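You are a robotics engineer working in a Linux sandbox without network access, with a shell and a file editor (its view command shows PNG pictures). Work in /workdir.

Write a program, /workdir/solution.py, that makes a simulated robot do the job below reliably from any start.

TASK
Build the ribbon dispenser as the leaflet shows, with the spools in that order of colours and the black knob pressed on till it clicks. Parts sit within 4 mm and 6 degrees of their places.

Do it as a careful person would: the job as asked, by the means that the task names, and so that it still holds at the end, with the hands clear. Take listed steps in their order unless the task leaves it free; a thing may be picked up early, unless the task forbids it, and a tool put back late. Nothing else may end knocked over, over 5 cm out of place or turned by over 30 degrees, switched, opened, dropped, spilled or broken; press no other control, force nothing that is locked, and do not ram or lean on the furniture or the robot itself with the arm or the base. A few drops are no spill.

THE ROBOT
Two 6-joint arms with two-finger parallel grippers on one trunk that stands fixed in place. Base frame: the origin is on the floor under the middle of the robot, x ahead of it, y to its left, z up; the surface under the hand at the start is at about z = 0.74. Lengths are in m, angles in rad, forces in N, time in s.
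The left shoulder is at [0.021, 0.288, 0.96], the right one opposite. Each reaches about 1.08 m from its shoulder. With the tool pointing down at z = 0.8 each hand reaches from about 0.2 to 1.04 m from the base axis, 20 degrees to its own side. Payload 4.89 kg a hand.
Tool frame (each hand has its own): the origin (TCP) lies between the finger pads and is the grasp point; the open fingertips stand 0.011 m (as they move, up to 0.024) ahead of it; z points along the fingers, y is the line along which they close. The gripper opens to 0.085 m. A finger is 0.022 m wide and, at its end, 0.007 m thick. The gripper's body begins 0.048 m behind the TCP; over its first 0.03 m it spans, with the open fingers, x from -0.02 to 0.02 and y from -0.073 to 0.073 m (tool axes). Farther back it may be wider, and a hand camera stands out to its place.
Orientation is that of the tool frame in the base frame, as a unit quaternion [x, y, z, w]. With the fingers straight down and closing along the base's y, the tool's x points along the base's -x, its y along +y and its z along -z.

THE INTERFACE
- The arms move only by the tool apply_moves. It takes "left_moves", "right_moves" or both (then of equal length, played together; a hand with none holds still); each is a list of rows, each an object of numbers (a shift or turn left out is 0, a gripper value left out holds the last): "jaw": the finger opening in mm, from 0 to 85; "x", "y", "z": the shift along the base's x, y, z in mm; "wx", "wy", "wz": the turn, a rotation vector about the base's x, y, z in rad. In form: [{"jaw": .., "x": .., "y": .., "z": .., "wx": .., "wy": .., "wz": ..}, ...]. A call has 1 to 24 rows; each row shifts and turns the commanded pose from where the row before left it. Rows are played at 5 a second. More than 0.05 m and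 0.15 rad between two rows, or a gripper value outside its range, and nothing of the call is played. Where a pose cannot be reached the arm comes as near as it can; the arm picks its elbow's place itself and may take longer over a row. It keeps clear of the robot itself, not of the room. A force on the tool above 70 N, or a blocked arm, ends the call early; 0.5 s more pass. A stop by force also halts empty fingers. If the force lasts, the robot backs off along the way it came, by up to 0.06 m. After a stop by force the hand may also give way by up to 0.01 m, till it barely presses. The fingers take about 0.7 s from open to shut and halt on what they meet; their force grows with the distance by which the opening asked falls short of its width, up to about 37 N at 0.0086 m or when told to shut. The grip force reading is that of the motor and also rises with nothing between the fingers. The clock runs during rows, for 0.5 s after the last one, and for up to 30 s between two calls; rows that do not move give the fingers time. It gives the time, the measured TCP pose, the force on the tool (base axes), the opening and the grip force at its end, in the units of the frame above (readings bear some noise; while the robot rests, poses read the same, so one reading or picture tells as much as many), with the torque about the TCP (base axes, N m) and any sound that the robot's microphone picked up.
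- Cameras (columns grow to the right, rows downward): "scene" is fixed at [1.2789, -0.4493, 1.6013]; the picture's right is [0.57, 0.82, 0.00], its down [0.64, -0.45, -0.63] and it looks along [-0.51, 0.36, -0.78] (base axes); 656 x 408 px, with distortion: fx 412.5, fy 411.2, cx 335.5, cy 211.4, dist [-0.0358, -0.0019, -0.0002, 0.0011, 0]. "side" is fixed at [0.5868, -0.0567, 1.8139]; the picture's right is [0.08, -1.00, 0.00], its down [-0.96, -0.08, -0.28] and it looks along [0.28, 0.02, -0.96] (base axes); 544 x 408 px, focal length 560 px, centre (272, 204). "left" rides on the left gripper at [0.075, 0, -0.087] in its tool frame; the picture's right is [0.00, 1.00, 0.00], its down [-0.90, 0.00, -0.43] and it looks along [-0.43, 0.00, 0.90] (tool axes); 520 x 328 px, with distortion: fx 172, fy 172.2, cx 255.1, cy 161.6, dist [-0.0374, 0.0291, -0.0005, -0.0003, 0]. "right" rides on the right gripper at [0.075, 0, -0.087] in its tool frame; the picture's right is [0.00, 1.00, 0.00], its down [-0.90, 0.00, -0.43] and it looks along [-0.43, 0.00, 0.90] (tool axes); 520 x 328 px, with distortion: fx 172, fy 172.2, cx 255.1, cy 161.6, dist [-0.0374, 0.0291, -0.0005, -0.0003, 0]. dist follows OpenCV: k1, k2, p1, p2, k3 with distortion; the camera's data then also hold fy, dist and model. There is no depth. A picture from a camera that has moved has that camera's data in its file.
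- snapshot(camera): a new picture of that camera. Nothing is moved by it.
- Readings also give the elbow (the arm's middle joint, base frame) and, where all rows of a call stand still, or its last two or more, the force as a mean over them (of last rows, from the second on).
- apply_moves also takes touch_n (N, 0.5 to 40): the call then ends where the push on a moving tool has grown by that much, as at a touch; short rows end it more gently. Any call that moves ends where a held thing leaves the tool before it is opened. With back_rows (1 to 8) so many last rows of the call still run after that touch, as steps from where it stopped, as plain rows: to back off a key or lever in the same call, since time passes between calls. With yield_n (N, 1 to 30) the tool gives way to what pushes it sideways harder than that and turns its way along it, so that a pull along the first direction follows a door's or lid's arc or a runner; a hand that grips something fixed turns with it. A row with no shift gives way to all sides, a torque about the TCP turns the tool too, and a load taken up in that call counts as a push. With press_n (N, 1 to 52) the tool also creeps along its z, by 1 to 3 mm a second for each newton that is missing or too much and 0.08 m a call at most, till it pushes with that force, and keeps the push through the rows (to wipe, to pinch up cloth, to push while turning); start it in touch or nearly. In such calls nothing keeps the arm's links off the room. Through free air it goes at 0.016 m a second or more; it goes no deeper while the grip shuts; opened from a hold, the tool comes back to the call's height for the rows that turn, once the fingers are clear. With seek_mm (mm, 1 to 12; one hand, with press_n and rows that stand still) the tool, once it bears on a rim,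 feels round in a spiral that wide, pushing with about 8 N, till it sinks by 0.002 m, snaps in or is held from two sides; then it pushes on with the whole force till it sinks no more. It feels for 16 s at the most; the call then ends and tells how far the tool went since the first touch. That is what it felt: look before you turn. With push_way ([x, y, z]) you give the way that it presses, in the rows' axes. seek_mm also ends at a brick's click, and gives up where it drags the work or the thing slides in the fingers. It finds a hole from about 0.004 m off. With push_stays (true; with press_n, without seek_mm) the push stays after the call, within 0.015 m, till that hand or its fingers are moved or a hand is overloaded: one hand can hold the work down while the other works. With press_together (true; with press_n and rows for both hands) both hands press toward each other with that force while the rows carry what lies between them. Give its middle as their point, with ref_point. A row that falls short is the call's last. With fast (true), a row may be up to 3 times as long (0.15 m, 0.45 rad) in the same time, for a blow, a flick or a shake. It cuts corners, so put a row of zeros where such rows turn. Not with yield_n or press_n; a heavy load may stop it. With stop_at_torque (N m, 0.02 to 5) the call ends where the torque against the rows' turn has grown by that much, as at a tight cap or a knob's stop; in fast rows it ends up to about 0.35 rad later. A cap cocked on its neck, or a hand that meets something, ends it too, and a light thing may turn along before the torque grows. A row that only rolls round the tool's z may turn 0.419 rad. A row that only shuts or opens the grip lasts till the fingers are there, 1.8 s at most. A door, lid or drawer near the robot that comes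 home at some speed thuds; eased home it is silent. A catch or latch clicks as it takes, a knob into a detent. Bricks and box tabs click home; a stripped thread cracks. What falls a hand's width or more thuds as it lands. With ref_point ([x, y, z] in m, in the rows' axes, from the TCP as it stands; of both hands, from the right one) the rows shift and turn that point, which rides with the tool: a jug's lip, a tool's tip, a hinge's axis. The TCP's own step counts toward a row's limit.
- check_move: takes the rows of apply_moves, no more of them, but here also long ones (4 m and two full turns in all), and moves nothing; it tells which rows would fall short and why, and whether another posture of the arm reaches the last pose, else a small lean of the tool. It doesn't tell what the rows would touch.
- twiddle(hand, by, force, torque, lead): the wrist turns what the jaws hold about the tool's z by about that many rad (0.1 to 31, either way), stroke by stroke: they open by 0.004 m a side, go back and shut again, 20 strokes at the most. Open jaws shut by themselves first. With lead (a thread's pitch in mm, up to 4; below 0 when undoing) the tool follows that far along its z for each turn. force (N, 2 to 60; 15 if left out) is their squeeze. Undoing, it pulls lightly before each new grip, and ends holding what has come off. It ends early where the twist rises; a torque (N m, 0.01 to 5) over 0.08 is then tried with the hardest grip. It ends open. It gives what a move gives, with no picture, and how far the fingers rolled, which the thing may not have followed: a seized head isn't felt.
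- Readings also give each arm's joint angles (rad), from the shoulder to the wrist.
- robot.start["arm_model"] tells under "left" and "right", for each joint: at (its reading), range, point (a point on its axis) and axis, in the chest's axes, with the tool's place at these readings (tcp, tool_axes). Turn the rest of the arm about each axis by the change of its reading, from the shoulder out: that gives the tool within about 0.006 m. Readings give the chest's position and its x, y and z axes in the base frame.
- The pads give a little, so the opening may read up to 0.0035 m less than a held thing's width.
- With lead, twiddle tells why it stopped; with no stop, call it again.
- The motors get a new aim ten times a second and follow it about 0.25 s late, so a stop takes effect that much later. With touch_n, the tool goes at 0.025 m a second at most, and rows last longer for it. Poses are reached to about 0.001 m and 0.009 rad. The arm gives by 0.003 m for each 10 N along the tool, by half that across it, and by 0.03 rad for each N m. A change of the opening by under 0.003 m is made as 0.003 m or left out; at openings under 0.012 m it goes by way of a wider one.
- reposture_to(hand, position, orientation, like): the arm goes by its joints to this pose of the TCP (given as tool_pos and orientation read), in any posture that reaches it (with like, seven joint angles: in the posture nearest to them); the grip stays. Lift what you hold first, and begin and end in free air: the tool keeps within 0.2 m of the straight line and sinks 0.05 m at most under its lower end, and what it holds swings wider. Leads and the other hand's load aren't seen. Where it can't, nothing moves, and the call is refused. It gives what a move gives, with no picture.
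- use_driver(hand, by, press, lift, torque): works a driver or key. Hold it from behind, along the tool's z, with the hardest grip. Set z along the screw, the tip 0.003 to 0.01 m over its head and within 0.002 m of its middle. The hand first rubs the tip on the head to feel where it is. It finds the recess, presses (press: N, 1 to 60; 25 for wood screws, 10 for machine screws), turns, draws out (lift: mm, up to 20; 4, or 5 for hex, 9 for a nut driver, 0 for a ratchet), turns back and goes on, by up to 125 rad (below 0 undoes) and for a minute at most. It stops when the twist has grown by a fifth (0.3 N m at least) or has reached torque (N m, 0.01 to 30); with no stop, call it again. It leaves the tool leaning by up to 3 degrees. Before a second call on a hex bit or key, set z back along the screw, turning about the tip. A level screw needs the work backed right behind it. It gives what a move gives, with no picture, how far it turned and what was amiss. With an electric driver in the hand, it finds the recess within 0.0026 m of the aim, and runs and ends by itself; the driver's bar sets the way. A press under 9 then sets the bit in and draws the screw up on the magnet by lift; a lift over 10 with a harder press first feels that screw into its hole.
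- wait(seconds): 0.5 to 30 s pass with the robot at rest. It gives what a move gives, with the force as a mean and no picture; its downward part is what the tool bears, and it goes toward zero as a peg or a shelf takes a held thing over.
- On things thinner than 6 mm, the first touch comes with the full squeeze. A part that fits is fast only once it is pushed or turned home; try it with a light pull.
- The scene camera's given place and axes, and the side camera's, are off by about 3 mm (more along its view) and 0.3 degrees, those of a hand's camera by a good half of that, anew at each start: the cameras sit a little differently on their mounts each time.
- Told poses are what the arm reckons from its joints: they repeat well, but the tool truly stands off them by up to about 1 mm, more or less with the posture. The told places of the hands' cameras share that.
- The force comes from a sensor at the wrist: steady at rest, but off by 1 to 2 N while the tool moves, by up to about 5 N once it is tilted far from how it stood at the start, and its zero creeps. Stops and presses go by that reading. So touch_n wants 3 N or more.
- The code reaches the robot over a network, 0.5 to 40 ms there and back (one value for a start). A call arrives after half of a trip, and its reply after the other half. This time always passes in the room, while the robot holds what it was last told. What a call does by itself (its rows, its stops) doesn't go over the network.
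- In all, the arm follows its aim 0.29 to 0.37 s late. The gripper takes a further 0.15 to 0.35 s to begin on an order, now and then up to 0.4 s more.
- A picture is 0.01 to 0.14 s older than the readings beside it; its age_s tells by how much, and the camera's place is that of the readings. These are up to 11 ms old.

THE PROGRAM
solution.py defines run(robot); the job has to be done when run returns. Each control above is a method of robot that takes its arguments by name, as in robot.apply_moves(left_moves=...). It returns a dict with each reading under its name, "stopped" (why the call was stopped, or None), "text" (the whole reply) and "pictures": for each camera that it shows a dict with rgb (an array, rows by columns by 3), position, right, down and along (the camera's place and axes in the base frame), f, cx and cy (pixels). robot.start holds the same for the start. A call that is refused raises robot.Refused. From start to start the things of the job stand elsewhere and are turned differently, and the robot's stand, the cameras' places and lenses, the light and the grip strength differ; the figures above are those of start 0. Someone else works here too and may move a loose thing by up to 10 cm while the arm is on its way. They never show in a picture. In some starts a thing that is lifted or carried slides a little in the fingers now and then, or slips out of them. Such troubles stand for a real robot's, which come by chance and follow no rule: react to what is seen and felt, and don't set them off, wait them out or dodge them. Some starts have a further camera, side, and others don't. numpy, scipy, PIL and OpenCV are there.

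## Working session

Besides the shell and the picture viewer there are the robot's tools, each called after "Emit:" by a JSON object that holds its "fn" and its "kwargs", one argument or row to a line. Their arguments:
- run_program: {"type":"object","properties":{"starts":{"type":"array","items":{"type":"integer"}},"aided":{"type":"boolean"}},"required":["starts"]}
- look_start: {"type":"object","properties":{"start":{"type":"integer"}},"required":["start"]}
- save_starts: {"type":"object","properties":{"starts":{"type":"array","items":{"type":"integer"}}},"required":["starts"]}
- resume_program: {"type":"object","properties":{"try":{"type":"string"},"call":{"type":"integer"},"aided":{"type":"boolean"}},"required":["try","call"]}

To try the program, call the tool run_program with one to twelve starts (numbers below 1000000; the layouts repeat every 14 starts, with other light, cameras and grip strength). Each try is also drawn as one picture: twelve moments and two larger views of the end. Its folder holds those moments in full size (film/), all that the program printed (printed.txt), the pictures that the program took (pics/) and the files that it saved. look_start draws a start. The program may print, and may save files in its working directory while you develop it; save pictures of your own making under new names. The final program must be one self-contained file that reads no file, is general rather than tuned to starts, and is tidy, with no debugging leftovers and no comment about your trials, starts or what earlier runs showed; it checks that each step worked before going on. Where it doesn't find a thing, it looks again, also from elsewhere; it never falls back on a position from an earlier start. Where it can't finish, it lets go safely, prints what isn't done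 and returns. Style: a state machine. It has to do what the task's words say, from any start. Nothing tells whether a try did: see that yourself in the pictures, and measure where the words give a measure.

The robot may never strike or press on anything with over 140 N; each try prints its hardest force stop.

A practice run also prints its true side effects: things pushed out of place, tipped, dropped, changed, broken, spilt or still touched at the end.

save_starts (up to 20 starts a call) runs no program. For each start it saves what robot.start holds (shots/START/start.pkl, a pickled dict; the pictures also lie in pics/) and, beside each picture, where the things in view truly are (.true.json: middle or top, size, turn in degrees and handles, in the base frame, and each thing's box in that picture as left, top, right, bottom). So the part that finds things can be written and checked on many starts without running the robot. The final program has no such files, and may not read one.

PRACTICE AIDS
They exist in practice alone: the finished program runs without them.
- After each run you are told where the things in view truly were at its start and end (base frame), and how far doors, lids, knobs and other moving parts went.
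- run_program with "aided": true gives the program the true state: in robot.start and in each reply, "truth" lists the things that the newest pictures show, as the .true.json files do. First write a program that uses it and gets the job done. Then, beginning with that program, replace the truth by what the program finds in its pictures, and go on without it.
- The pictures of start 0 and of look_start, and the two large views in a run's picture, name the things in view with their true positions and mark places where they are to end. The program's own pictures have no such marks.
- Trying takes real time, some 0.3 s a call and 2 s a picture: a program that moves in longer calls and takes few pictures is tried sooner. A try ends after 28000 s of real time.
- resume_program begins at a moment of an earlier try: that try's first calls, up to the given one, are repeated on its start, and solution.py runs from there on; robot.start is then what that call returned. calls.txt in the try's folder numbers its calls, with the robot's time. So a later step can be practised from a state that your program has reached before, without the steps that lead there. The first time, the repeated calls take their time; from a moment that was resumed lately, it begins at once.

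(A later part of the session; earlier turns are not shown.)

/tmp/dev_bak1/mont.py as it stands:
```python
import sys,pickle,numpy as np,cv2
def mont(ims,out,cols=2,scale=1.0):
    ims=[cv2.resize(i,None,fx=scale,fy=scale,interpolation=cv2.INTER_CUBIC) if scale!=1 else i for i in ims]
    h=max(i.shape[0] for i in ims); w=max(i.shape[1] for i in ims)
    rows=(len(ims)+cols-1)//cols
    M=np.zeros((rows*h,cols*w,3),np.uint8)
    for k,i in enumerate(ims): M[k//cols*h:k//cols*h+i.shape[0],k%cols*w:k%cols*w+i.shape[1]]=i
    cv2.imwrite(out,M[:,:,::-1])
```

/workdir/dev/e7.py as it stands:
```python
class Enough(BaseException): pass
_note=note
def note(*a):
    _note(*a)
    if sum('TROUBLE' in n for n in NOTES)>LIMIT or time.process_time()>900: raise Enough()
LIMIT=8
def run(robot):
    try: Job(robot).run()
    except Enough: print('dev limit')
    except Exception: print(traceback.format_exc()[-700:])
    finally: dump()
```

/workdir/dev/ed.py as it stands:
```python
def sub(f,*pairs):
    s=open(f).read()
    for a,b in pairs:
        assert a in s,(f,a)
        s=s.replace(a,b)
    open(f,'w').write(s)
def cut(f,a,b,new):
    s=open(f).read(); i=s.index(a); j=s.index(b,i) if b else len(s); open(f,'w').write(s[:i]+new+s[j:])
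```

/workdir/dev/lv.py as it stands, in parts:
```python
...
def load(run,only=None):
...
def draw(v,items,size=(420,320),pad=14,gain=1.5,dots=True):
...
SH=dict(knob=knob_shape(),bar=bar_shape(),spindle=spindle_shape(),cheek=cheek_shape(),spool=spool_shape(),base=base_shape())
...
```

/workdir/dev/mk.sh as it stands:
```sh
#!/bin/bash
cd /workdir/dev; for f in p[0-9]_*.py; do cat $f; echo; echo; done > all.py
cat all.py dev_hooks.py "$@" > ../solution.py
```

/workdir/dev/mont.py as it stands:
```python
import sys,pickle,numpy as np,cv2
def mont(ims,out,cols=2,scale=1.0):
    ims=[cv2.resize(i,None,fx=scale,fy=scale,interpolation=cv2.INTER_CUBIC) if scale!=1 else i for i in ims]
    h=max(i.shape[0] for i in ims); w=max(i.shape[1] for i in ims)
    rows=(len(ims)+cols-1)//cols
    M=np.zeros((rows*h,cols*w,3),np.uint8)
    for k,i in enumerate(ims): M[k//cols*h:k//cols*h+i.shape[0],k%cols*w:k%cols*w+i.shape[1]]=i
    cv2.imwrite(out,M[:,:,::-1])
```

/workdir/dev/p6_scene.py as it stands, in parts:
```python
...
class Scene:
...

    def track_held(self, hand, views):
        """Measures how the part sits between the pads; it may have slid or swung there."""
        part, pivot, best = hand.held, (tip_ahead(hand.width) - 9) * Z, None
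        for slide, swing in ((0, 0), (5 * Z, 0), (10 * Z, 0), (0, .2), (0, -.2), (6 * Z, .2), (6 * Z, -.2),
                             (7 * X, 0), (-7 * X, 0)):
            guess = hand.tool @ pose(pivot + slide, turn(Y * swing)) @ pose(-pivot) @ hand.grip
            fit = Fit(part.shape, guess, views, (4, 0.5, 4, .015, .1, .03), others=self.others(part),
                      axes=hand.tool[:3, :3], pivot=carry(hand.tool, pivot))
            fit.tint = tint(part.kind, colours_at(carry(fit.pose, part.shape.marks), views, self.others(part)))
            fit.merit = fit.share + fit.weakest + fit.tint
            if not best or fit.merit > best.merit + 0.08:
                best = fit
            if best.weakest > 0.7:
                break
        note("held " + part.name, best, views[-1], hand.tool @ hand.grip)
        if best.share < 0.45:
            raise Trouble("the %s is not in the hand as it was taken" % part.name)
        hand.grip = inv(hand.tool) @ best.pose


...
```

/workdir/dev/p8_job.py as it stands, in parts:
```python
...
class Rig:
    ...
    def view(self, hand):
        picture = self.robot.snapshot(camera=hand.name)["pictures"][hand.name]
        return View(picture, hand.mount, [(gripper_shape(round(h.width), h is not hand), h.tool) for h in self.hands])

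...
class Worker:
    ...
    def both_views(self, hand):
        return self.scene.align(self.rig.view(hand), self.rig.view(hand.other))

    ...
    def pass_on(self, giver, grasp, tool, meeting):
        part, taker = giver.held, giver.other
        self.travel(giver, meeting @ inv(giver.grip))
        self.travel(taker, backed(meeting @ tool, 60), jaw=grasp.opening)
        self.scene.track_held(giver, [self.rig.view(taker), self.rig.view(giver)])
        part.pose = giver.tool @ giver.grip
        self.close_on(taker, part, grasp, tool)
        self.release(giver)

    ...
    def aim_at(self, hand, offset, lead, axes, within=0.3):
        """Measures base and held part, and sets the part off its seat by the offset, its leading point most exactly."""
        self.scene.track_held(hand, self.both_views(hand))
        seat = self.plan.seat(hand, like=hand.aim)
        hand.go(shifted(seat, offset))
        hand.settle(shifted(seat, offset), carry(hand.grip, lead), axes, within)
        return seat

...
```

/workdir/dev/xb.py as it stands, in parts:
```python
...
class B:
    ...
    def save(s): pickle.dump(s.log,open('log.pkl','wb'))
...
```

```bash
cd /workdir/runs; grep -n -B22 -A6 "spool 3 is not in the hand" 021_start75/notes.txt | cut -c1-190 | grep -v settle; echo; grep -n -B22 -A8 "sits badly" 021_start72/notes.txt | cut -c1-190 | grep -v settle
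```

```text
185-384/58 over [-0.1 -0.1 14.1] [-1.3  2.8 -7. ]
186-386/58 push 8 -0.6 [ 0.3 -0.1 -0.6] [-2.1 -0.9  7.7]
187-389/58 == CHECK spool 2 #260
188-389/59 base s0.76 w0.64 n1160 at [765.6   9.2 759.8] v85 d [-0.1 -0.1 -0.1] [-0.2 -0.3  0.1]
189-389/59 base s0.71 w0.68 n1039 at [768.    8.4 756.3] v86 d [ 2.4 -0.8 -3.4] [-0.2  0.3  0.2]
190-389/59 confirm left cheek s0.76 w0.60 t1.0 n201 at [766.6  79.  760.2] v86 d [ 0.2 -0.6  0.4] [-0.6 -0.1  0.9]
191-389/59 confirm right cheek s0.66 w0.58 t1.0 n236 at [766.6 -61.1 760.4] v86 d [0.4 0.1 0.7] [0.1 0.3 0.3]
192-389/59 confirm spool 1 s0.68 w0.60 t0.8 n277 at [782.4  62.1 785.5] v86 d [ 0.   0.5 -0.8] [0.1 0.  0.1]
193-389/59 confirm spool 2 s0.72 w0.63 t0.7 n387 at [781.8  36.  785.6] v86 d [-0.6  0.6 -0.7] [ 1.2  0.1 -0.4]
194-389/59 == NEXT spool 2 #262
195-389/59 == INSPECT spool 3 #262
196-401/60 confirm spool 3 s0.89 w0.86 t0.9 n951 at [900.2 379.4 755. ] v89 d [-0.3 -0.1  0.1] [-0.  -0.1  0. ]
197-401/60 == TAKE spool 3 #269
198-401/60 choose hand over left
199-405/60 spool 3 s0.93 w0.90 n330 at [899.8 379.7 755.4] v90 d [-0.5  0.3  0.4] [ 0.3  0.2 -0.1]
200-406/60 spool 3 s0.96 w0.93 n675 at [899.5 379.5 756. ] v91 d [-0.3 -0.1  0.6] [0.  0.1 0. ]
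204-414/60 closed spool 3 51.6 [ 0.4 -0.5  0.5] [ 0.7 -0.   1. ] lean 1
205-415/60 == HAND_OVER spool 3 #279
206-425/61 held spool 3 s0.45 w0.43 t0.8 n280 at [772.6 159.3 833.8] v93 d [-0.3  0.1 -0.4] [ 0.   0.6 -1. ]
207:425/61 TROUBLE the spool 3 is not in the hand as it was taken
208-425/61 == RECOVER spool 3 #284
209-448/62 == SURVEY spool 3 #292
210-464/63 confirm base s0.64 w0.58 t0.9 n2663 at [766.1  10.8 758.8] v100 d [ 0.5  1.6 -1. ] [0.2 0.5 0.1]
211-464/63 confirm spool 3 s0.63 w0.63 t0.9 n706 at [874.9  61.5 750.7] v99 d [-0.9  1.9  4.5] [ 1.  -0.3  0.7]
212-464/63 confirm spindle s0.65 w0.53 t1.0 n627 at [ 802.  -254.7  758.8] v100 d [ 0.6 -2.6 -1.9] [ 0.6 -0.  -0.1]
213-464/63 confirm knob s0.67 w0.66 t1.0 n246 at [1024.8 -293.9  749.7] v99 d [ 1.1  0.6 -1. ] [-1.8  0.5 -0.8]

286-529/89 confirm spool 5 s0.83 w0.79 t0.9 n903 at [917.1 252.5 754.3] v118 d [ 1.7 -3.6 -2.8] [ 0.8 -0.6 -0.2]
287-529/89 == TAKE spool 5 #365
288-529/89 choose hand over left
289-532/89 spool 5 s0.87 w0.82 n310 at [917.  252.5 754.5] v119 d [-0.1  0.   0.2] [ 0.5 -1.  -0.5]
290-534/89 spool 5 s0.82 w0.74 n591 at [916.8 252.4 754.9] v120 d [-0.2 -0.1  0.4] [-0.   0.2 -0. ]
293-540/89 closed spool 5 51.5 [ 0.4 -0.3 -0.2] [0.6 0.4 0.4] lean 3
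294-541/89 == HAND_OVER spool 5 #374
295-548/90 held spool 5 s0.66 w0.64 t0.8 n408 at [805.3 104.8 834.5] v122 d [ 0.5  0.8 -0.1] [ 0.4 -0.3 -0.5]
297-555/90 closed spool 5 51.2 [-2.1 -3.1  1.1] [ 0.4 -0.6  0.7] lean 35
298-557/90 == FIT spool 5 #383
299-566/91 base s0.68 w0.63 n1252 at [803.1 -48.4 760. ] v123 d [-0.2 -0.4 -0.4] [-0.1 -0.  -0.2]
300-566/91 base s0.71 w0.68 n1556 at [802.2 -48.6 758.9] v124 d [-0.9 -0.2 -1.1] [0.  0.3 0. ]
301-566/91 held spool 5 s0.89 w0.80 t0.7 n408 at [823.8 -98.6 845.9] v124 d [ 0.  -1.6 -0.1] [ 0.3  0.  -0.4]
305-571/93 base s0.60 w0.43 n820 at [802.7 -48.3 760.5] v125 d [-0.3  0.1  0.5] [-0. -0.  0.]
306-571/93 base s0.70 w0.64 n1444 at [802.2 -48.4 758.9] v126 d [-0.5 -0.1 -1.5] [0.1 0.2 0.2]
307-571/94 held spool 5 s0.75 w0.64 t1.0 n166 at [822.4 -98.5 801.6] v126 d [-0.4 -0.9  0.3] [-1.  -0.1 -0.2]
308:571/94 TROUBLE the spool 5 sits badly in the hand
309-571/94 == RECOVER spool 5 #393
310-595/94 == SURVEY spool 5 #402
311-614/95 confirm base s0.67 w0.62 t0.9 n3935 at [802.3 -48.4 760.8] v133 d [-0.4 -0.1  0.3] [0.  0.4 0.3]
312-614/95 confirm spool 5 s0.64 w0.58 t0.9 n729 at [ 895.9 -167.8  766.6] v133 d [-1.9 -0.9  0.2] [ 2.8 -0.7  1. ]
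313-614/96 confirm spindle s0.92 w0.86 t1.0 n477 at [ 776.6 -313.1  760.8] v133 d [ 0.6  0.1 -0.2] [ 0.1  0.  -0. ]
314-614/96 confirm knob s0.79 w0.73 t1.0 n277 at [ 660.8 -294.2  751.3] v133 d [0.3 0.1 0.3] [ 0.5 -0.4 -0.1]
315-614/96 confirm guide bar s0.75 w0.54 t1.0 n386 at [ 722.  -312.7  761. ] v133 d [0.4 0.4 0.2] [  0.1 -11.6   0.1]
316-614/96 == AUDIT spool 5 #417
```

```bash
cd /workdir/runs; grep -n -A75 "cheek has slipped out" 021_start73/notes.txt | cut -c1-170 | grep -v settle | head -80
```

```text
86:203/44 TROUBLE right hand: the right cheek has slipped out
87-203/44 == RECOVER right cheek #127
88-207/44 == SURVEY right cheek #129
89-227/45 confirm base s0.67 w0.51 t1.0 n1962 at [ 766.4 -101.4  760.3] v51 d [-0.2  0.4  1. ] [0.3 0.3 0.2]
90-227/45 confirm right cheek s0.19 w0.12 t0.8 n135 at [ 769.9 -173.6  801.8] v51 d [ 1.2 -2.3  0.3] [-2.6 -5.4 -1.5]
91-227/45 confirm spool 1 s0.92 w0.90 t1.0 n903 at [760.8 243.8 756.5] v47 d [ 0.  -0.   0.2] [-0.3  0.2  0. ]
92-227/45 confirm spool 2 s0.75 w0.34 t0.9 n993 at [822.8  60.  755.4] v50 d [-0.  -0.4 -0.5] [-0.2  1.8  0.1]
93-227/45 confirm spool 3 s0.98 w0.97 t1.0 n722 at [844.4 285.6 757.5] v46 d [-0.1 -0.1  0.5] [-0.1  0.4  0. ]
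94-227/45 confirm spool 4 s0.87 w0.83 t1.0 n648 at [712.  100.2 756. ] v47 d [ 0.4  0.  -1.1] [0.7 0.3 0.2]
95-227/45 confirm spool 5 s0.97 w0.94 t1.0 n1084 at [844.5 201.8 757.1] v47 d [ 0.  -0.1  0.1] [-0.5  0.2 -0. ]
96-227/45 confirm spindle s0.92 w0.80 t1.0 n474 at [ 757.3 -382.   760.1] v51 d [ 0.9 -2.3  0.7] [1.2 0.2 0. ]
97-227/46 confirm guide bar s0.71 w0.55 t1.0 n375 at [ 703.5 -391.3  760.2] v51 d [-0.  -0.6 -0.3] [ 1.2 -7.3 -0.3]
98-227/61   found right cheek s0.70 w0.31 t1.0 n278 at [ 707.1 -110.1  799.6] v51
99-227/62 == AUDIT right cheek #144
100-254/62 confirm base s0.79 w0.69 t1.0 n2485 at [ 766.4 -101.   759. ] v54 d [ 0.1  0.4 -1.3] [-0.2 -0.1 -0.1]
101-254/62 confirm left cheek s0.90 w0.75 t1.0 n418 at [768.2 -29.7 759.2] v54 d [0.6 0.9 0.1] [ 1.3 -0.8  0.7]
102-254/62 == NEXT right cheek #150
103-254/62 == INSPECT right cheek #150
104-263/63 confirm right cheek s0.29 w0.11 t0.9 n144 at [ 707.2 -110.5  798.1] v57 d [ 0.1 -0.4 -1.5] [2.7 0.5 0.3]
105-263/114 == INSPECT right cheek #156
106-300/114 confirm right cheek s0.27 w0.16 t0.8 n160 at [ 768.8 -170.1  800.6] v60 d [ 0.1  1.3 -0.9] [-2.9 -0.6 -0.9]
107-300/158 TROUBLE the right cheek is not where it was
108-300/158 == RECOVER right cheek #162
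109-334/158 == SURVEY right cheek #163
110-352/159 confirm base s0.70 w0.43 t1.0 n1861 at [ 766.2 -100.8  760.3] v67 d [-0.2  0.2  1.3] [ 0.1  0.4 -0.1]
111-352/159 confirm right cheek s0.18 w0.07 t0.8 n87 at [ 767.5 -169.4  801.8] v67 d [-1.1  2.   0.3] [ 3.4  0.  -0.6]
112-352/159 confirm spool 1 s0.97 w0.97 t1.0 n1065 at [760.5 244.2 756.7] v63 d [-0.4  0.4  0.2] [0.1 0.3 0. ]
113-352/159 confirm spool 2 s0.78 w0.75 t0.9 n877 at [822.2  60.7 755.6] v67 d [-0.6  0.7  0.2] [0.2 0.1 0. ]
114-352/159 confirm spool 3 s0.96 w0.95 t1.0 n1069 at [844.2 286.1 757.1] v63 d [-0.1  0.5 -0.4] [ 0.  -0.5  0. ]
115-352/160 confirm spool 4 s0.81 w0.78 t0.9 n923 at [711.7 100.1 756. ] v63 d [-0.3 -0.1  0.1] [-1.4  0.2 -0.3]
116-352/160 confirm spool 5 s0.98 w0.98 t0.9 n1093 at [844.1 202.3 757.4] v63 d [-0.5  0.5  0.3] [ 0.1  0.3 -0. ]
117-352/160 confirm spindle s0.83 w0.67 t1.0 n573 at [ 757.  -380.8  760.6] v67 d [-0.4  1.1  0.4] [-0.6 -0.1 -0.3]
118-352/160 confirm guide bar s0.78 w0.66 t1.0 n549 at [ 703.7 -391.5  759.6] v67 d [ 0.2 -0.2 -0.6] [ 0.4 -4.2  0. ]
119-352/176   found right cheek s0.72 w0.37 t1.0 n351 at [706.7 -73.2 815.1] v67
120-352/177 == AUDIT right cheek #178
121-377/177 confirm base s0.83 w0.80 t1.0 n2634 at [ 766.4 -100.9  759.1] v70 d [ 0.1 -0.1 -1.2] [-0.  -0.3  0.1]
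122-377/177 confirm left cheek s0.92 w0.77 t1.0 n432 at [768.1 -30.2 759.2] v70 d [ 0.6  0.3 -0. ] [ 0.5 -0.9  0.3]
123-377/177 == NEXT right cheek #184
124-377/177 == INSPECT right cheek #184
125-389/177 confirm right cheek s0.47 w0.18 t0.9 n230 at [708.4 -75.8 812.5] v73 d [ 1.6 -2.6 -2.7] [-1.1  1.6 -0.4]
126-389/233   found right cheek s0.88 w0.77 t1.0 n531 at [ 777.2 -171.6  770.7] v73
127-389/233 == TAKE right cheek #191
128-389/233 choose fit right
129-425/233 right cheek s0.92 w0.69 n177 at [ 776.6 -170.8  770.7] v74 d [-0.6  0.8  0. ] [ 0.6 -0.   0.4]
130-426/233 right cheek s0.89 w0.76 n303 at [ 776.3 -170.8  770.7] v75 d [-0.3  0.   0. ] [-0.1  0.1 -0.1]
134-432/233 closed right cheek 12.0 [-0.7  0.   0.3] [-0.7  0.1  0.8] lean 3
135-434/233 == FIT right cheek #202
136-438/233 base s0.85 w0.81 n860 at [ 766.6 -100.9  760. ] v76 d [0.2 0.  0.9] [-0.  -0.1 -0. ]
137-438/234 base s0.89 w0.80 n972 at [ 767.  -101.   758.6] v77 d [ 0.4 -0.1 -1.4] [-0.1  0.1 -0.2]
138-438/234 held right cheek s0.84 w0.80 t1.0 n210 at [ 769.4 -170.6  789.2] v77 d [ 0.5 -0.3  0.5] [-0.  -0.4  0.5]
142-442/234 base s0.86 w0.82 n862 at [ 766.3 -100.7  760.1] v78 d [-0.2  0.2  0.1] [-0.  -0.1 -0.1]
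143-442/234 base s0.87 w0.82 n925 at [ 766.9 -100.9  758.7] v79 d [ 0.5 -0.2 -1.4] [ 0.   0.1 -0. ]
144-442/234 held right cheek s0.85 w0.78 t1.0 n210 at [ 767.2 -171.2  778.7] v79 d [0.3 0.  0.3] [-0.2 -0.2 -0.4]
151-449/234 over [ 0.  -0.7 18.2] [-0.2  2.4 -3.5]
152-451/234 push 8 1.4 [0.3 0.1 1.4] [-1.1  0.   1. ]
153-454/234 == CHECK right cheek #222
154-454/234 base s0.86 w0.82 n1021 at [ 766.2 -100.7  759.7] v80 d [-0.1 -0.  -0.5] [ 0.1 -0.1  0.1]
155-454/235 base s0.86 w0.75 n1066 at [ 766.8 -101.   758.8] v81 d [ 0.6 -0.3 -0.8] [-0.1  0.1 -0.2]
156-454/235 confirm left cheek s0.84 w0.76 t1.0 n311 at [767.5 -30.5 759.8] v81 d [ 0.2 -0.2  0.1] [-0.3 -0.6 -0. ]
157-454/235 confirm right cheek s0.83 w0.69 t1.0 n266 at [ 766.7 -170.9  760. ] v81 d [0.2 0.1 0.4] [ 0.3 -0.5 -0.4]
158-454/235 == NEXT right cheek #224
159-454/235 == INSPECT spool 1 #224
160-465/235 confirm spool 3 s0.90 w0.88 t0.9 n1001 at [844.9 286.5 756.5] v84 d [ 0.6  0.4 -0.6] [ 0.8 -0.2  0. ]
161-465/235 confirm spool 5 s0.89 w0.88 t0.8 n983 at [844.9 202.  756.5] v84 d [ 0.8 -0.4 -0.9] [-0.4 -0.8  0. ]
```

```bash
cd /workdir/runs; grep -H " held " 0{15,16,17,19,21}_*/notes.txt | awk '{for(i=1;i<=NF;i++) if($i ~ /^s[01]\.[0-9]+$/){print substr($i,2), $0}}' | sort -n | head -24 | cut -c1-170; grep -h " held " 0{15,16,17,19,21}_*/notes.txt | wc -l
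```

```text
0.45 021_start75/notes.txt:425/61 held spool 3 s0.45 w0.43 t0.8 n280 at [772.6 159.3 833.8] v93 d [-0.3  0.1 -0.4] [ 0.   0.6 -1. ]
0.46 021_start75/notes.txt:291/51 held spool 1 s0.46 w0.46 t0.7 n289 at [775.8 159.9 834.3] v67 d [ 0.5  0.6 -0.1] [-0.5 -0.4  0.3]
0.50 021_start75/notes.txt:354/56 held spool 2 s0.50 w0.44 t0.7 n309 at [775.6 158.6 832.5] v80 d [ 1.1  0.4 -0.5] [ 0.7 -0.4  0.7]
0.51 019_start60/notes.txt:376/84 held spool 3 s0.51 w0.48 t0.9 n320 at [768.  119.7 832.6] v83 d [-1.7 -1.  -1.4] [1.6 0.3 0.5]
0.54 019_start60/notes.txt:443/92 held spool 4 s0.54 w0.47 t0.8 n328 at [768.  120.4 833.1] v96 d [-0.6 -0.9 -1. ] [ 1.8 -3.   3.8]
0.55 017_start35/notes.txt:399/103 held spool 3 s0.55 w0.43 t0.9 n333 at [770.  143.7 833.1] v83 d [-2.5 -2.  -1.4] [ 0.2  1.  -2.5]
0.55 019_start49/notes.txt:419/88 held spool 3 s0.55 w0.46 t0.8 n338 at [773.1 149.8 832.7] v83 d [-1.5 -0.2 -0.6] [ 1.3  0.8 -0.4]
0.55 019_start49/notes.txt:889/182 held knob s0.55 w0.42 t0.9 n174 at [780.9 116.2 781.3] v161 d [-0.2  0.4  0.9] [-1.7 -0.  -0.1]
0.56 015_start113/notes.txt:693/110 held spool 5 s0.56 w0.48 t0.8 n336 at [778.7 161.5 834.2] v141 d [ 1.2  1.2 -0.6] [-0.1 -0.8  0.4]
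0.56 021_start78/notes.txt:252/71 held spool 1 s0.56 w0.53 t0.8 n341 at [775.3 152.1 835. ] v57 d [ 0.3 -0.3 -0.1] [-0.2  1.2 -1.7]
0.57 015_start113/notes.txt:630/103 held spool 4 s0.57 w0.48 t0.7 n337 at [778.7 160.8 833.8] v128 d [ 0.2  1.5 -0.7] [ 0.1 -0.5  0.6]
0.57 015_start117/notes.txt:694/114 held spool 5 s0.57 w0.49 t0.8 n346 at [775.2 161.9 830.3] v139 d [ 0.5  0.7 -0.8] [-0.2 -0.3  0.5]
0.57 017_start34/notes.txt:404/118 held spool 3 s0.57 w0.40 t0.9 n342 at [770.9 131.2 834.4] v83 d [-0.6 -0.3 -0.4] [-0.   0.6 -1.4]
0.57 017_start35/notes.txt:464/110 held spool 4 s0.57 w0.48 t0.8 n357 at [771.7 146.2 833.7] v96 d [ 0.2  0.7 -1.6] [-0.6  2.4 -2.8]
0.57 021_start80/notes.txt:473/69 held spool 4 s0.57 w0.51 t0.9 n345 at [777.5  61.6 834.8] v105 d [ 0.4  0.4 -1. ] [ 0.9 -2.2  2.5]
0.58 015_start119/notes.txt:604/240 held spool 2 s0.58 w0.52 t0.7 n364 at [771.  139.2 834.6] v117 d [-1.9  2.   0.3] [ 0.6  2.8 -4.2]
0.58 017_start35/notes.txt:260/89 held spool 1 s0.58 w0.53 t0.6 n347 at [773.8 144.2 834.4] v57 d [-1.7  0.1 -0.1] [-0.2  0.3 -0.4]
0.59 015_start115/notes.txt:906/200 held knob s0.59 w0.53 t0.9 n183 at [780.9   9.  783.3] v173 d [-0.3 -0.4 -0.7] [-0.1 -0.1 -0.2]
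0.59 019_start53/notes.txt:482/93 held spool 3 s0.59 w0.52 t0.9 n361 at [773.5 122.9 834.6] v100 d [ 0.6  1.  -0.6] [ 1.6 -2.7  3.2]
0.59 019_start56/notes.txt:500/95 held spool 3 s0.59 w0.49 t0.9 n353 at [769.2 120.9 832.2] v120 d [-1.8  0.6 -0.6] [ 0.5  0.8 -0.9]
0.59 019_start58/notes.txt:361/83 held spool 3 s0.59 w0.51 t0.7 n364 at [804.4 102.9 835.3] v81 d [ 0.   1.  -0.3] [ 1.5  0.6 -1.3]
0.59 019_start58/notes.txt:662/130 held knob s0.59 w0.53 t1.0 n195 at [813.5  61.  784. ] v136 d [ 0.3 -0.2 -0.2] [0.2 0.3 0.3]
0.59 021_start72/notes.txt:806/120 held knob s0.59 w0.50 t1.0 n183 at [813.2  58.8 784.6] v170 d [-0.1 -0.1 -0.5] [-0.1 -0.1 -0.1]
0.59 021_start75/notes.txt:509/70 held spool 3 s0.59 w0.53 t0.6 n371 at [773.9 162.  835.6] v110 d [-2.2  2.6  0.9] [ 1.8  3.1 -5.7]
1194
```

```bash
cd /workdir/dev; cat > /tmp/a3.py <<'E'
from lv import *
import PIL.Image as I
V=load('021_start75',only=[92,93])
T=V[93].log['fits'][-1][1]
I.fromarray(mont([draw(v,[(SH['spool'],T)],size=(600,500),pad=25,dots=d) for v in V[92:94] for d in (True,False)],2)).save('/tmp/a1.png') if False else None
ims=[cv2.resize(draw(v,[(SH['spool'],T)],size=(500,400),pad=25,dots=d),(500,400)) for v in V[92:94] for d in (True,False)]
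I.fromarray(np.vstack([np.hstack(ims[:2]),np.hstack(ims[2:])])).save('/tmp/a1.png')
E
./py /tmp/a3.py
```

```text
(no output)
```

View /tmp/a1.png

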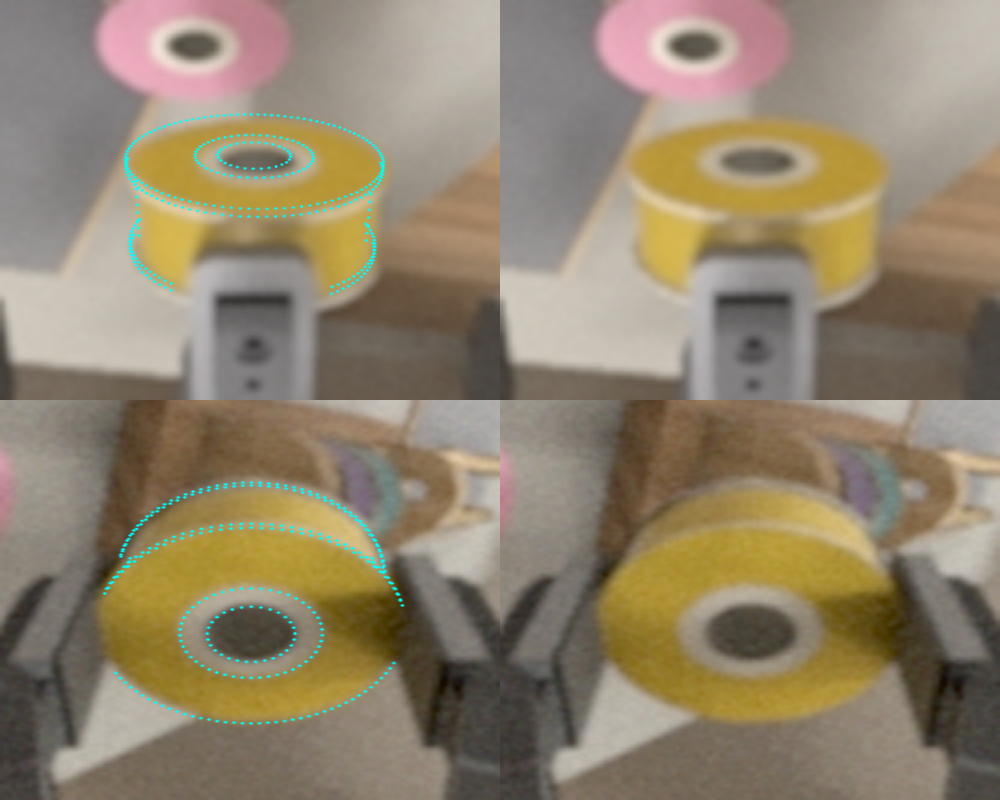

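```bash
cd /workdir/dev; cat > /tmp/ed41.py <<'E'
from ed import *
sub('p6_scene.py',('''    def track_held(self, hand, views):
        """Measures how the part sits between the pads; it may have slid or swung there."""''','''    def track_held(self, hand, views, least_share):
        """Measures how the part sits between the pads; it may have slid or swung there."""'''),
('if best.share < 0.45:','if best.share < least_share:'))
sub('p8_job.py',('[self.rig.view(taker), self.rig.view(giver)])','[self.rig.view(taker), self.rig.view(giver)], 0.35)'),
('self.scene.track_held(hand, self.both_views(hand))','self.scene.track_held(hand, self.both_views(hand), 0.45)'))
E
./py /tmp/ed41.py; grep -n "track_held" p*.py; ./mk.sh e7.py; rm -rf ../runs/01[0-4]_*/pics ../runs/01[0-4]_*/rgb.bin
```

```text
p6_scene.py:240:    def track_held(self, hand, views, least_share):
p8_job.py:140:        self.scene.track_held(giver, [self.rig.view(taker), self.rig.view(giver)], 0.35)
p8_job.py:180:        self.scene.track_held(hand, self.both_views(hand), 0.45)
```

Emit:
{"fn": "run_program", "kwargs": {
  "starts": [75,82,83,84,85,86,87,88,89,90,91,92],
  "aided": true
}}

```text
start 75: the program ran to its end; ended at 994 s after 623 calls; force stops 0; side effects: none; picture: runs/022_start75/film.png
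truly, at the start (base frame, m): dispenser base middle [0.838, 0.03, 0.755], turned -107.0 degrees; purple satin spool middle [0.804, 0.399, 0.757], turned -67.0 degrees; teal satin spool middle [0.894, 0.219, 0.757], turned -90.0 degrees; yellow satin spool middle [0.901, 0.379, 0.757], turned 8.0 degrees; pink satin spool middle [0.777, 0.187, 0.757], turned 3.0 degrees; red satin spool middle [0.983, 0.296, 0.751], turned -11.0 degrees; beech cheek middle [0.884, -0.177, 0.777], turned -91.0 degrees; beech cheek middle [0.883, -0.237, 0.777], turned -91.0 degrees; spindle middle [0.802, -0.255, 0.76], turned -1.0 degrees; brass guide bar middle [0.748, -0.254, 0.76], turned 179.0 degrees; end knob middle [1.025, -0.294, 0.75], turned -156.0 degrees; frame board middle [0.833, -0.261, 0.749], turned -91.0 degrees
truly, at the end (base frame, m): dispenser base middle [0.766, 0.011, 0.755], turned -90.0 degrees; purple satin spool middle [0.784, 0.062, 0.786], turned 180.0 degrees; teal satin spool middle [0.783, 0.036, 0.786], turned 0.0 degrees; yellow satin spool middle [0.784, 0.011, 0.785], turned 180.0 degrees; pink satin spool middle [0.783, -0.015, 0.785], turned 180.0 degrees; red satin spool middle [0.782, -0.042, 0.785], turned 0.0 degrees; beech cheek middle [0.768, 0.08, 0.777], turned -90.0 degrees; beech cheek middle [0.767, -0.059, 0.777], turned -90.0 degrees; spindle middle [0.783, 0.01, 0.785], turned 180.0 degrees; brass guide bar middle [0.738, 0.011, 0.778], turned 180.0 degrees; end knob middle [0.784, 0.098, 0.785], turned 0.0 degrees
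610/78 TROUBLE right hand: the spindle has slipped out
The ribbon dispenser is built.

start 82: the program ran to its end; ended at 870 s after 600 calls; force stops 0; side effects: none; picture: runs/022_start82/film.png
truly, at the start (base frame, m): dispenser base middle [0.837, -0.008, 0.755], turned -75.0 degrees; purple satin spool middle [0.752, 0.353, 0.757], turned -92.0 degrees; teal satin spool middle [0.785, 0.18, 0.756], turned 50.0 degrees; yellow satin spool middle [0.854, 0.409, 0.757], turned -85.0 degrees; pink satin spool middle [0.749, 0.269, 0.757], turned -92.0 degrees; red satin spool middle [0.887, 0.307, 0.755], turned -169.0 degrees; beech cheek middle [0.857, -0.182, 0.777], turned -90.0 degrees; beech cheek middle [0.857, -0.242, 0.777], turned -90.0 degrees; spindle middle [0.776, -0.262, 0.76], turned 0.0 degrees; brass guide bar middle [0.722, -0.262, 0.76], turned -180.0 degrees; end knob middle [0.833, -0.326, 0.756], turned 68.0 degrees; spool board middle [0.792, 0.31, 0.743], turned -92.0 degrees; frame board middle [0.807, -0.267, 0.749], turned -90.0 degrees
truly, at the end (base frame, m): dispenser base middle [0.765, -0.002, 0.755], turned -90.0 degrees; purple satin spool middle [0.781, 0.05, 0.786], turned 0.0 degrees; teal satin spool middle [0.782, 0.024, 0.786], turned 180.0 degrees; yellow satin spool middle [0.783, -0.001, 0.786], turned 180.0 degrees; pink satin spool middle [0.781, -0.027, 0.785], turned 0.0 degrees; red satin spool middle [0.782, -0.054, 0.786], turned 0.0 degrees; beech cheek middle [0.766, -0.072, 0.777], turned -90.0 degrees; beech cheek middle [0.766, 0.068, 0.777], turned -90.0 degrees; spindle middle [0.782, -0.002, 0.785], turned 0.0 degrees; brass guide bar middle [0.736, -0.002, 0.778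], turned 0.0 degrees; end knob middle [0.782, 0.086, 0.785], turned -180.0 degrees
349/51 TROUBLE the spool 3 is not where it was
The ribbon dispenser is built.

start 83: the program ran to its end; ended at 873 s after 595 calls; force stops 0; side effects: none; picture: runs/022_start83/film.png
truly, at the start (base frame, m): dispenser base middle [0.767, -0.106, 0.755], turned 178.0 degrees; purple satin spool middle [0.789, 0.292, 0.757], turned 98.0 degrees; teal satin spool middle [0.865, 0.112, 0.757], turned -21.0 degrees; yellow satin spool middle [0.861, 0.283, 0.757], turned -93.0 degrees; pink satin spool middle [0.738, 0.126, 0.757], turned -96.0 degrees; red satin spool middle [0.84, 0.208, 0.757], turned 153.0 degrees; beech cheek middle [0.841, -0.265, 0.777], turned -86.0 degrees; beech cheek middle [0.846, -0.325, 0.777], turned -86.0 degrees; spindle middle [0.766, -0.351, 0.76], turned 4.0 degrees; brass guide bar middle [0.713, -0.355, 0.76], turned -176.0 degrees; end knob middle [0.944, -0.47, 0.75], turned 30.0 degrees; frame board middle [0.798, -0.353, 0.749], turned -86.0 degrees; spool board middle [0.815, 0.201, 0.743], turned -93.0 degrees
truly, at the end (base frame, m): dispenser base middle [0.79, -0.046, 0.755], turned -90.0 degrees; purple satin spool middle [0.806, 0.006, 0.786], turned -180.0 degrees; teal satin spool middle [0.806, -0.02, 0.785], turned 0.0 degrees; yellow satin spool middle [0.807, -0.047, 0.785], turned 0.0 degrees; pink satin spool middle [0.806, -0.072, 0.785], turned 0.0 degrees; red satin spool middle [0.806, -0.099, 0.785], turned 0.0 degrees; beech cheek middle [0.791, 0.024, 0.777], turned -90.0 degrees; beech cheek middle [0.791, -0.117, 0.777], turned -91.0 degrees; spindle middle [0.807, -0.047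, 0.785], turned 0.0 degrees; brass guide bar middle [0.761, -0.047, 0.778], turned 0.0 degrees; end knob middle [0.807, 0.041, 0.785], turned -180.0 degrees
The ribbon dispenser is built.

start 84: the program ran to its end; ended at 831 s after 560 calls; force stops 0; side effects: none; picture: runs/022_start84/film.png
truly, at the start (base frame, m): dispenser base middle [0.86, -0.036, 0.755], turned -37.0 degrees; purple satin spool middle [0.796, 0.323, 0.757], turned -57.0 degrees; teal satin spool middle [0.852, 0.141, 0.757], turned -79.0 degrees; yellow satin spool middle [0.888, 0.361, 0.757], turned 167.0 degrees; pink satin spool middle [0.76, 0.208, 0.755], turned 63.0 degrees; red satin spool middle [0.909, 0.23, 0.757], turned -5.0 degrees; beech cheek middle [0.915, -0.232, 0.777], turned -90.0 degrees; beech cheek middle [0.915, -0.292, 0.777], turned -90.0 degrees; spindle middle [0.834, -0.312, 0.76], turned 0.0 degrees; brass guide bar middle [0.78, -0.312, 0.76], turned 180.0 degrees; end knob middle [0.965, -0.426, 0.756], turned 131.0 degrees; frame board middle [0.865, -0.317, 0.749], turned -90.0 degrees; spool board middle [0.852, 0.253, 0.743], turned -90.0 degrees
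truly, at the end (base frame, m): dispenser base middle [0.767, -0.029, 0.755], turned -90.0 degrees; purple satin spool middle [0.785, 0.023, 0.785], turned 180.0 degrees; teal satin spool middle [0.785, -0.003, 0.786], turned 0.0 degrees; yellow satin spool middle [0.784, -0.029, 0.785], turned -180.0 degrees; pink satin spool middle [0.783, -0.055, 0.786], turned 180.0 degrees; red satin spool middle [0.783, -0.082, 0.785], turned 180.0 degrees; beech cheek middle [0.768, 0.041, 0.777], turned -90.0 degrees; beech cheek middle [0.768, -0.099, 0.777], turned -90.0 degrees; spindle middle [0.784, -0.03, 0.785], turned 0.0 degrees; brass guide bar middle [0.738, -0.029, 0.778], turned 0.0 degrees; end knob middle [0.784, 0.058, 0.785], turned 180.0 degrees
The ribbon dispenser is built.

start 85: the program ran to its end; ended at 837 s after 560 calls; force stops 0; side effects: none; picture: runs/022_start85/film.png
truly, at the start (base frame, m): dispenser base middle [0.85, -0.004, 0.755], turned -123.0 degrees; purple satin spool middle [0.759, 0.358, 0.757], turned -90.0 degrees; teal satin spool middle [0.788, 0.177, 0.755], turned -164.0 degrees; yellow satin spool middle [0.88, 0.397, 0.757], turned -86.0 degrees; pink satin spool middle [0.758, 0.274, 0.757], turned -90.0 degrees; red satin spool middle [0.889, 0.254, 0.756], turned 125.0 degrees; beech cheek middle [0.849, -0.172, 0.777], turned -88.0 degrees; beech cheek middle [0.85, -0.232, 0.777], turned -88.0 degrees; spindle middle [0.77, -0.255, 0.76], turned 2.0 degrees; brass guide bar middle [0.716, -0.256, 0.76], turned -178.0 degrees; end knob middle [0.981, -0.303, 0.75], turned -173.0 degrees; spool board middle [0.801, 0.315, 0.743], turned -90.0 degrees; frame board middle [0.801,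 -0.259, 0.749], turned -88.0 degrees
truly, at the end (base frame, m): dispenser base middle [0.765, 0.003, 0.755], turned -90.0 degrees; purple satin spool middle [0.781, 0.055, 0.786], turned 0.0 degrees; teal satin spool middle [0.781, 0.029, 0.786], turned 0.0 degrees; yellow satin spool middle [0.783, 0.004, 0.786], turned 180.0 degrees; pink satin spool middle [0.781, -0.022, 0.785], turned 0.0 degrees; red satin spool middle [0.782, -0.049, 0.785], turned 0.0 degrees; beech cheek middle [0.766, 0.073, 0.777], turned -90.0 degrees; beech cheek middle [0.766, -0.067, 0.777], turned -90.0 degrees; spindle middle [0.782, 0.003, 0.785], turned 0.0 degrees; brass guide bar middle [0.736, 0.003, 0.778], turned 0.0 degrees; end knob middle [0.782, 0.091, 0.785], turned 0.0 degrees
The ribbon dispenser is built.

start 86: the program ran to its end; ended at 751 s after 525 calls; force stops 0; side effects: none; picture: runs/022_start86/film.png
truly, at the start (base frame, m): dispenser base middle [0.803, -0.048, 0.755], turned -87.0 degrees; purple satin spool middle [0.775, 0.291, 0.757], turned -80.0 degrees; teal satin spool middle [0.787, 0.099, 0.754], turned -75.0 degrees; yellow satin spool middle [0.788, 0.364, 0.757], turned 16.0 degrees; pink satin spool middle [0.87, 0.104, 0.751], turned 121.0 degrees; red satin spool middle [0.918, 0.257, 0.755], turned 153.0 degrees; beech cheek middle [0.857, -0.232, 0.777], turned -90.0 degrees; beech cheek middle [0.857, -0.292, 0.777], turned -90.0 degrees; spindle middle [0.776, -0.312, 0.76], turned 0.0 degrees; brass guide bar middle [0.722, -0.312, 0.76], turned -180.0 degrees; end knob middle [0.661, -0.294, 0.75], turned 62.0 degrees; frame board middle [0.807, -0.317, 0.749], turned -90.0 degrees; spool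 board middle [0.824, 0.257, 0.743], turned -80.0 degrees
truly, at the end (base frame, m): dispenser base middle [0.803, -0.047, 0.755], turned -87.0 degrees; purple satin spool middle [0.817, 0.006, 0.785], turned 3.0 degrees; teal satin spool middle [0.819, -0.019, 0.786], turned 3.0 degrees; yellow satin spool middle [0.819, -0.046, 0.785], turned -177.0 degrees; pink satin spool middle [0.821, -0.072, 0.786], turned -177.0 degrees; red satin spool middle [0.822, -0.097, 0.785], turned 3.0 degrees; beech cheek middle [0.8, 0.023, 0.777], turned -87.0 degrees; beech cheek middle [0.808, -0.116, 0.777], turned -87.0 degrees; spindle middle [0.819, -0.046, 0.785], turned 3.0 degrees; brass guide bar middle [0.773, -0.049, 0.778], turned 3.0 degrees; end knob middle [0.814, 0.042, 0.785], turned -177.0 degrees
The ribbon dispenser is built.

start 87: the program ran to its end; ended at 867 s after 600 calls; force stops 0; side effects: none; picture: runs/022_start87/film.png
truly, at the start (base frame, m): dispenser base middle [0.837, -0.081, 0.755], turned 156.0 degrees; purple satin spool middle [0.76, 0.245, 0.757], turned -90.0 degrees; teal satin spool middle [0.822, 0.061, 0.755], turned 13.0 degrees; yellow satin spool middle [0.844, 0.287, 0.757], turned -90.0 degrees; pink satin spool middle [0.711, 0.101, 0.756], turned 125.0 degrees; red satin spool middle [0.844, 0.203, 0.757], turned -90.0 degrees; beech cheek middle [0.823, -0.288, 0.777], turned -80.0 degrees; beech cheek middle [0.834, -0.347, 0.777], turned -80.0 degrees; spindle middle [0.757, -0.381, 0.76], turned 10.0 degrees; brass guide bar middle [0.704, -0.39, 0.76], turned -170.0 degrees; end knob middle [0.984, -0.451, 0.75], turned -69.0 degrees; spool board middle [0.802, 0.203, 0.743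], turned -90.0 degrees; frame board middle [0.789, -0.38, 0.749], turned -80.0 degrees
truly, at the end (base frame, m): dispenser base middle [0.764, -0.099, 0.755], turned -90.0 degrees; purple satin spool middle [0.78, -0.047, 0.785], turned 0.0 degrees; teal satin spool middle [0.78, -0.073, 0.785], turned 180.0 degrees; yellow satin spool middle [0.781, -0.099, 0.785], turned 0.0 degrees; pink satin spool middle [0.781, -0.124, 0.785], turned 0.0 degrees; red satin spool middle [0.782, -0.151, 0.785], turned 180.0 degrees; beech cheek middle [0.765, -0.029, 0.777], turned -90.0 degrees; beech cheek middle [0.765, -0.169, 0.777], turned -90.0 degrees; brass guide bar middle [0.735, -0.099, 0.778], turned 0.0 degrees; end knob middle [0.781, -0.011, 0.785], turned 0.0 degrees
640/83 TROUBLE the knob is not where it was
The ribbon dispenser is built.

start 88: the program ran to its end; ended at 843 s after 586 calls; force stops 0; side effects: none; picture: runs/022_start88/film.png
truly, at the start (base frame, m): dispenser base middle [0.824, -0.044, 0.755], turned 18.0 degrees; purple satin spool middle [0.773, 0.291, 0.757], turned -93.0 degrees; teal satin spool middle [0.845, 0.148, 0.757], turned 97.0 degrees; yellow satin spool middle [0.828, 0.36, 0.757], turned 15.0 degrees; pink satin spool middle [0.723, 0.177, 0.757], turned -179.0 degrees; red satin spool middle [0.919, 0.265, 0.754], turned -60.0 degrees; beech cheek middle [0.844, -0.237, 0.777], turned -100.0 degrees; beech cheek middle [0.834, -0.296, 0.777], turned -100.0 degrees; spindle middle [0.751, -0.302, 0.76], turned -10.0 degrees; brass guide bar middle [0.697, -0.292, 0.76], turned 170.0 degrees; end knob middle [0.866, -0.352, 0.756], turned -134.0 degrees; frame board middle [0.78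, -0.312, 0.749], turned -100.0 degrees; spool board middle [0.812, 0.247, 0.743], turned -93.0 degrees
truly, at the end (base frame, m): dispenser base middle [0.767, -0.032, 0.755], turned -89.0 degrees; purple satin spool middle [0.782, 0.021, 0.786], turned 1.0 degrees; teal satin spool middle [0.783, -0.006, 0.785], turned 179.0 degrees; yellow satin spool middle [0.783, -0.031, 0.785], turned -180.0 degrees; pink satin spool middle [0.783, -0.058, 0.785], turned -179.0 degrees; red satin spool middle [0.785, -0.084, 0.785], turned -179.0 degrees; beech cheek middle [0.766, 0.038, 0.777], turned -89.0 degrees; beech cheek middle [0.768, -0.102, 0.777], turned -89.0 degrees; spindle middle [0.783, -0.032, 0.785], turned 1.0 degrees; brass guide bar middle [0.737, -0.033, 0.778], turned 1.0 degrees; end knob middle [0.782, 0.055, 0.785], turned 1.0 degrees
431/62 TROUBLE the spool 4 is not where it was
The ribbon dispenser is built.

start 89: the program ran to its end; ended at 842 s after 565 calls; force stops 0; side effects: none; picture: runs/022_start89/film.png
truly, at the start (base frame, m): dispenser base middle [0.838, 0.03, 0.755], turned -107.0 degrees; purple satin spool middle [0.804, 0.399, 0.757], turned -67.0 degrees; teal satin spool middle [0.894, 0.219, 0.757], turned -90.0 degrees; yellow satin spool middle [0.901, 0.379, 0.757], turned 8.0 degrees; pink satin spool middle [0.777, 0.187, 0.757], turned 3.0 degrees; red satin spool middle [0.983, 0.296, 0.751], turned -11.0 degrees; beech cheek middle [0.884, -0.177, 0.777], turned -91.0 degrees; beech cheek middle [0.883, -0.237, 0.777], turned -91.0 degrees; spindle middle [0.802, -0.255, 0.76], turned -1.0 degrees; brass guide bar middle [0.748, -0.254, 0.76], turned 179.0 degrees; end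 knob middle [1.025, -0.294, 0.75], turned -156.0 degrees; frame board middle [0.833, -0.261, 0.749], turned -91.0 degrees
truly, at the end (base frame, m): dispenser base middle [0.765, 0.008, 0.755], turned -90.0 degrees; purple satin spool middle [0.783, 0.06, 0.786], turned 0.0 degrees; teal satin spool middle [0.781, 0.034, 0.785], turned 0.0 degrees; yellow satin spool middle [0.783, 0.008, 0.785], turned -180.0 degrees; pink satin spool middle [0.781, -0.018, 0.785], turned 0.0 degrees; red satin spool middle [0.782, -0.044, 0.785], turned -180.0 degrees; beech cheek middle [0.766, 0.078, 0.777], turned -90.0 degrees; beech cheek middle [0.767, -0.062, 0.777], turned -90.0 degrees; spindle middle [0.782, 0.007, 0.785], turned 0.0 degrees; brass guide bar middle [0.736, 0.008, 0.778], turned 0.0 degrees; end knob middle [0.782, 0.095, 0.785], turned 0.0 degrees
The ribbon dispenser is built.

start 90: the program ran to its end; ended at 746 s after 525 calls; force stops 0; side effects: none; picture: runs/022_start90/film.png
truly, at the start (base frame, m): dispenser base middle [0.887, -0.028, 0.755], turned -30.0 degrees; purple satin spool middle [0.815, 0.358, 0.757], turned -118.0 degrees; teal satin spool middle [0.896, 0.151, 0.754], turned -92.0 degrees; yellow satin spool middle [0.899, 0.379, 0.757], turned -87.0 degrees; pink satin spool middle [0.8, 0.145, 0.754], turned 27.0 degrees; red satin spool middle [0.952, 0.299, 0.755], turned 167.0 degrees; beech cheek middle [0.913, -0.189, 0.777], turned -87.0 degrees; beech cheek middle [0.916, -0.249, 0.777], turned -87.0 degrees; spindle middle [0.836, -0.273, 0.76], turned 3.0 degrees; brass guide bar middle [0.782, -0.275, 0.76], turned -177.0 degrees; end knob middle [0.72, -0.26, 0.75], turned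 65.0 degrees; spool board middle [0.86, 0.293, 0.743], turned -87.0 degrees; frame board middle [0.867, -0.276, 0.749], turned -87.0 degrees
truly, at the end (base frame, m): dispenser base middle [0.766, -0.008, 0.755], turned -90.0 degrees; purple satin spool middle [0.782, 0.044, 0.786], turned 0.0 degrees; teal satin spool middle [0.784, 0.018, 0.786], turned 0.0 degrees; yellow satin spool middle [0.784, -0.008, 0.786], turned -180.0 degrees; pink satin spool middle [0.784, -0.034, 0.786], turned -180.0 degrees; red satin spool middle [0.783, -0.06, 0.785], turned 0.0 degrees; beech cheek middle [0.767, 0.062, 0.777], turned -90.0 degrees; beech cheek middle [0.768, -0.078, 0.777], turned -90.0 degrees; spindle middle [0.784, -0.009, 0.785], turned 0.0 degrees; brass guide bar middle [0.738, -0.009, 0.778], turned 0.0 degrees; end knob middle [0.783, 0.079, 0.785], turned -180.0 degrees
The ribbon dispenser is built.

start 91: the program ran to its end; ended at 878 s after 584 calls; force stops 0; side effects: none; picture: runs/022_start91/film.png
truly, at the start (base frame, m): dispenser base middle [0.86, -0.017, 0.755], turned -180.0 degrees; purple satin spool middle [0.798, 0.339, 0.757], turned -127.0 degrees; teal satin spool middle [0.911, 0.21, 0.757], turned 75.0 degrees; yellow satin spool middle [0.877, 0.367, 0.757], turned -102.0 degrees; pink satin spool middle [0.78, 0.225, 0.757], turned -163.0 degrees; red satin spool middle [0.985, 0.272, 0.751], turned 178.0 degrees; beech cheek middle [0.907, -0.182, 0.777], turned -90.0 degrees; beech cheek middle [0.907, -0.242, 0.777], turned -90.0 degrees; spindle middle [0.826, -0.262, 0.76], turned 0.0 degrees; brass guide bar middle [0.772, -0.262, 0.76], turned -180.0 degrees; end knob middle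 [0.977, -0.322, 0.753], turned -160.0 degrees
truly, at the end (base frame, m): dispenser base middle [0.765, 0.0, 0.755], turned -91.0 degrees; purple satin spool middle [0.783, 0.052, 0.786], turned -1.0 degrees; teal satin spool middle [0.782, 0.026, 0.786], turned -1.0 degrees; yellow satin spool middle [0.783, 0.0, 0.785], turned -1.0 degrees; pink satin spool middle [0.782, -0.026, 0.785], turned 179.0 degrees; red satin spool middle [0.783, -0.052, 0.785], turned -1.0 degrees; beech cheek middle [0.767, 0.07, 0.777], turned -91.0 degrees; beech cheek middle [0.766, -0.07, 0.777], turned -91.0 degrees; spindle middle [0.782, -0.001, 0.785], turned -1.0 degrees; brass guide bar middle [0.736, 0.001, 0.778], turned -1.0 degrees; end knob middle [0.783, 0.087, 0.785], turned -1.0 degrees
668/76 TROUBLE right hand: the knob has slipped out
The ribbon dispenser is built.

start 92: the program ran to its end; ended at 1130 s after 735 calls; force stops 0; side effects: none; picture: runs/022_start92/film.png
truly, at the start (base frame, m): dispenser base middle [0.79, 0.012, 0.755], turned -41.0 degrees; purple satin spool middle [0.76, 0.345, 0.757], turned -90.0 degrees; teal satin spool middle [0.85, 0.168, 0.755], turned -139.0 degrees; yellow satin spool middle [0.775, 0.417, 0.757], turned 10.0 degrees; pink satin spool middle [0.759, 0.237, 0.757], turned -157.0 degrees; red satin spool middle [0.873, 0.282, 0.757], turned -86.0 degrees; beech cheek middle [0.85, -0.178, 0.777], turned -91.0 degrees; beech cheek middle [0.849, -0.238, 0.777], turned -91.0 degrees; spindle middle [0.768, -0.257, 0.76], turned -1.0 degrees; brass guide bar middle [0.714, -0.256, 0.76], turned 179.0 degrees; end knob middle [0.893, -0.358, 0.756], turned 138.0 degrees; spool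 board middle [0.802, 0.303, 0.743], turned -90.0 degrees; frame board middle [0.799, -0.262, 0.749], turned -91.0 degrees
truly, at the end (base frame, m): dispenser base middle [0.765, 0.004, 0.755], turned -90.0 degrees; purple satin spool middle [0.781, 0.056, 0.785], turned 0.0 degrees; teal satin spool middle [0.782, 0.03, 0.786], turned -180.0 degrees; yellow satin spool middle [0.783, 0.004, 0.785], turned 0.0 degrees; pink satin spool middle [0.782, -0.022, 0.786], turned -180.0 degrees; red satin spool middle [0.784, -0.048, 0.786], turned -180.0 degrees; beech cheek middle [0.766, 0.074, 0.777], turned -90.0 degrees; beech cheek middle [0.767, -0.066, 0.777], turned -90.0 degrees; spindle middle [0.782, 0.003, 0.785], turned 0.0 degrees; brass guide bar middle [0.736, 0.003, 0.778], turned 0.0 degrees; end knob middle [0.782, 0.091, 0.785], turned -180.0 degrees
316/46 TROUBLE right hand: stopped in row 1 (left hand): the held thing left the tool; the commanded pose is n
322/46 TROUBLE left hand: the spool 2 has slipped out
740/95 TROUBLE right hand: the knob has slipped out
858/121 TROUBLE the knob sits badly in the hand
934/130 TROUBLE left hand: the knob has slipped out
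The ribbon dispenser is built.
```

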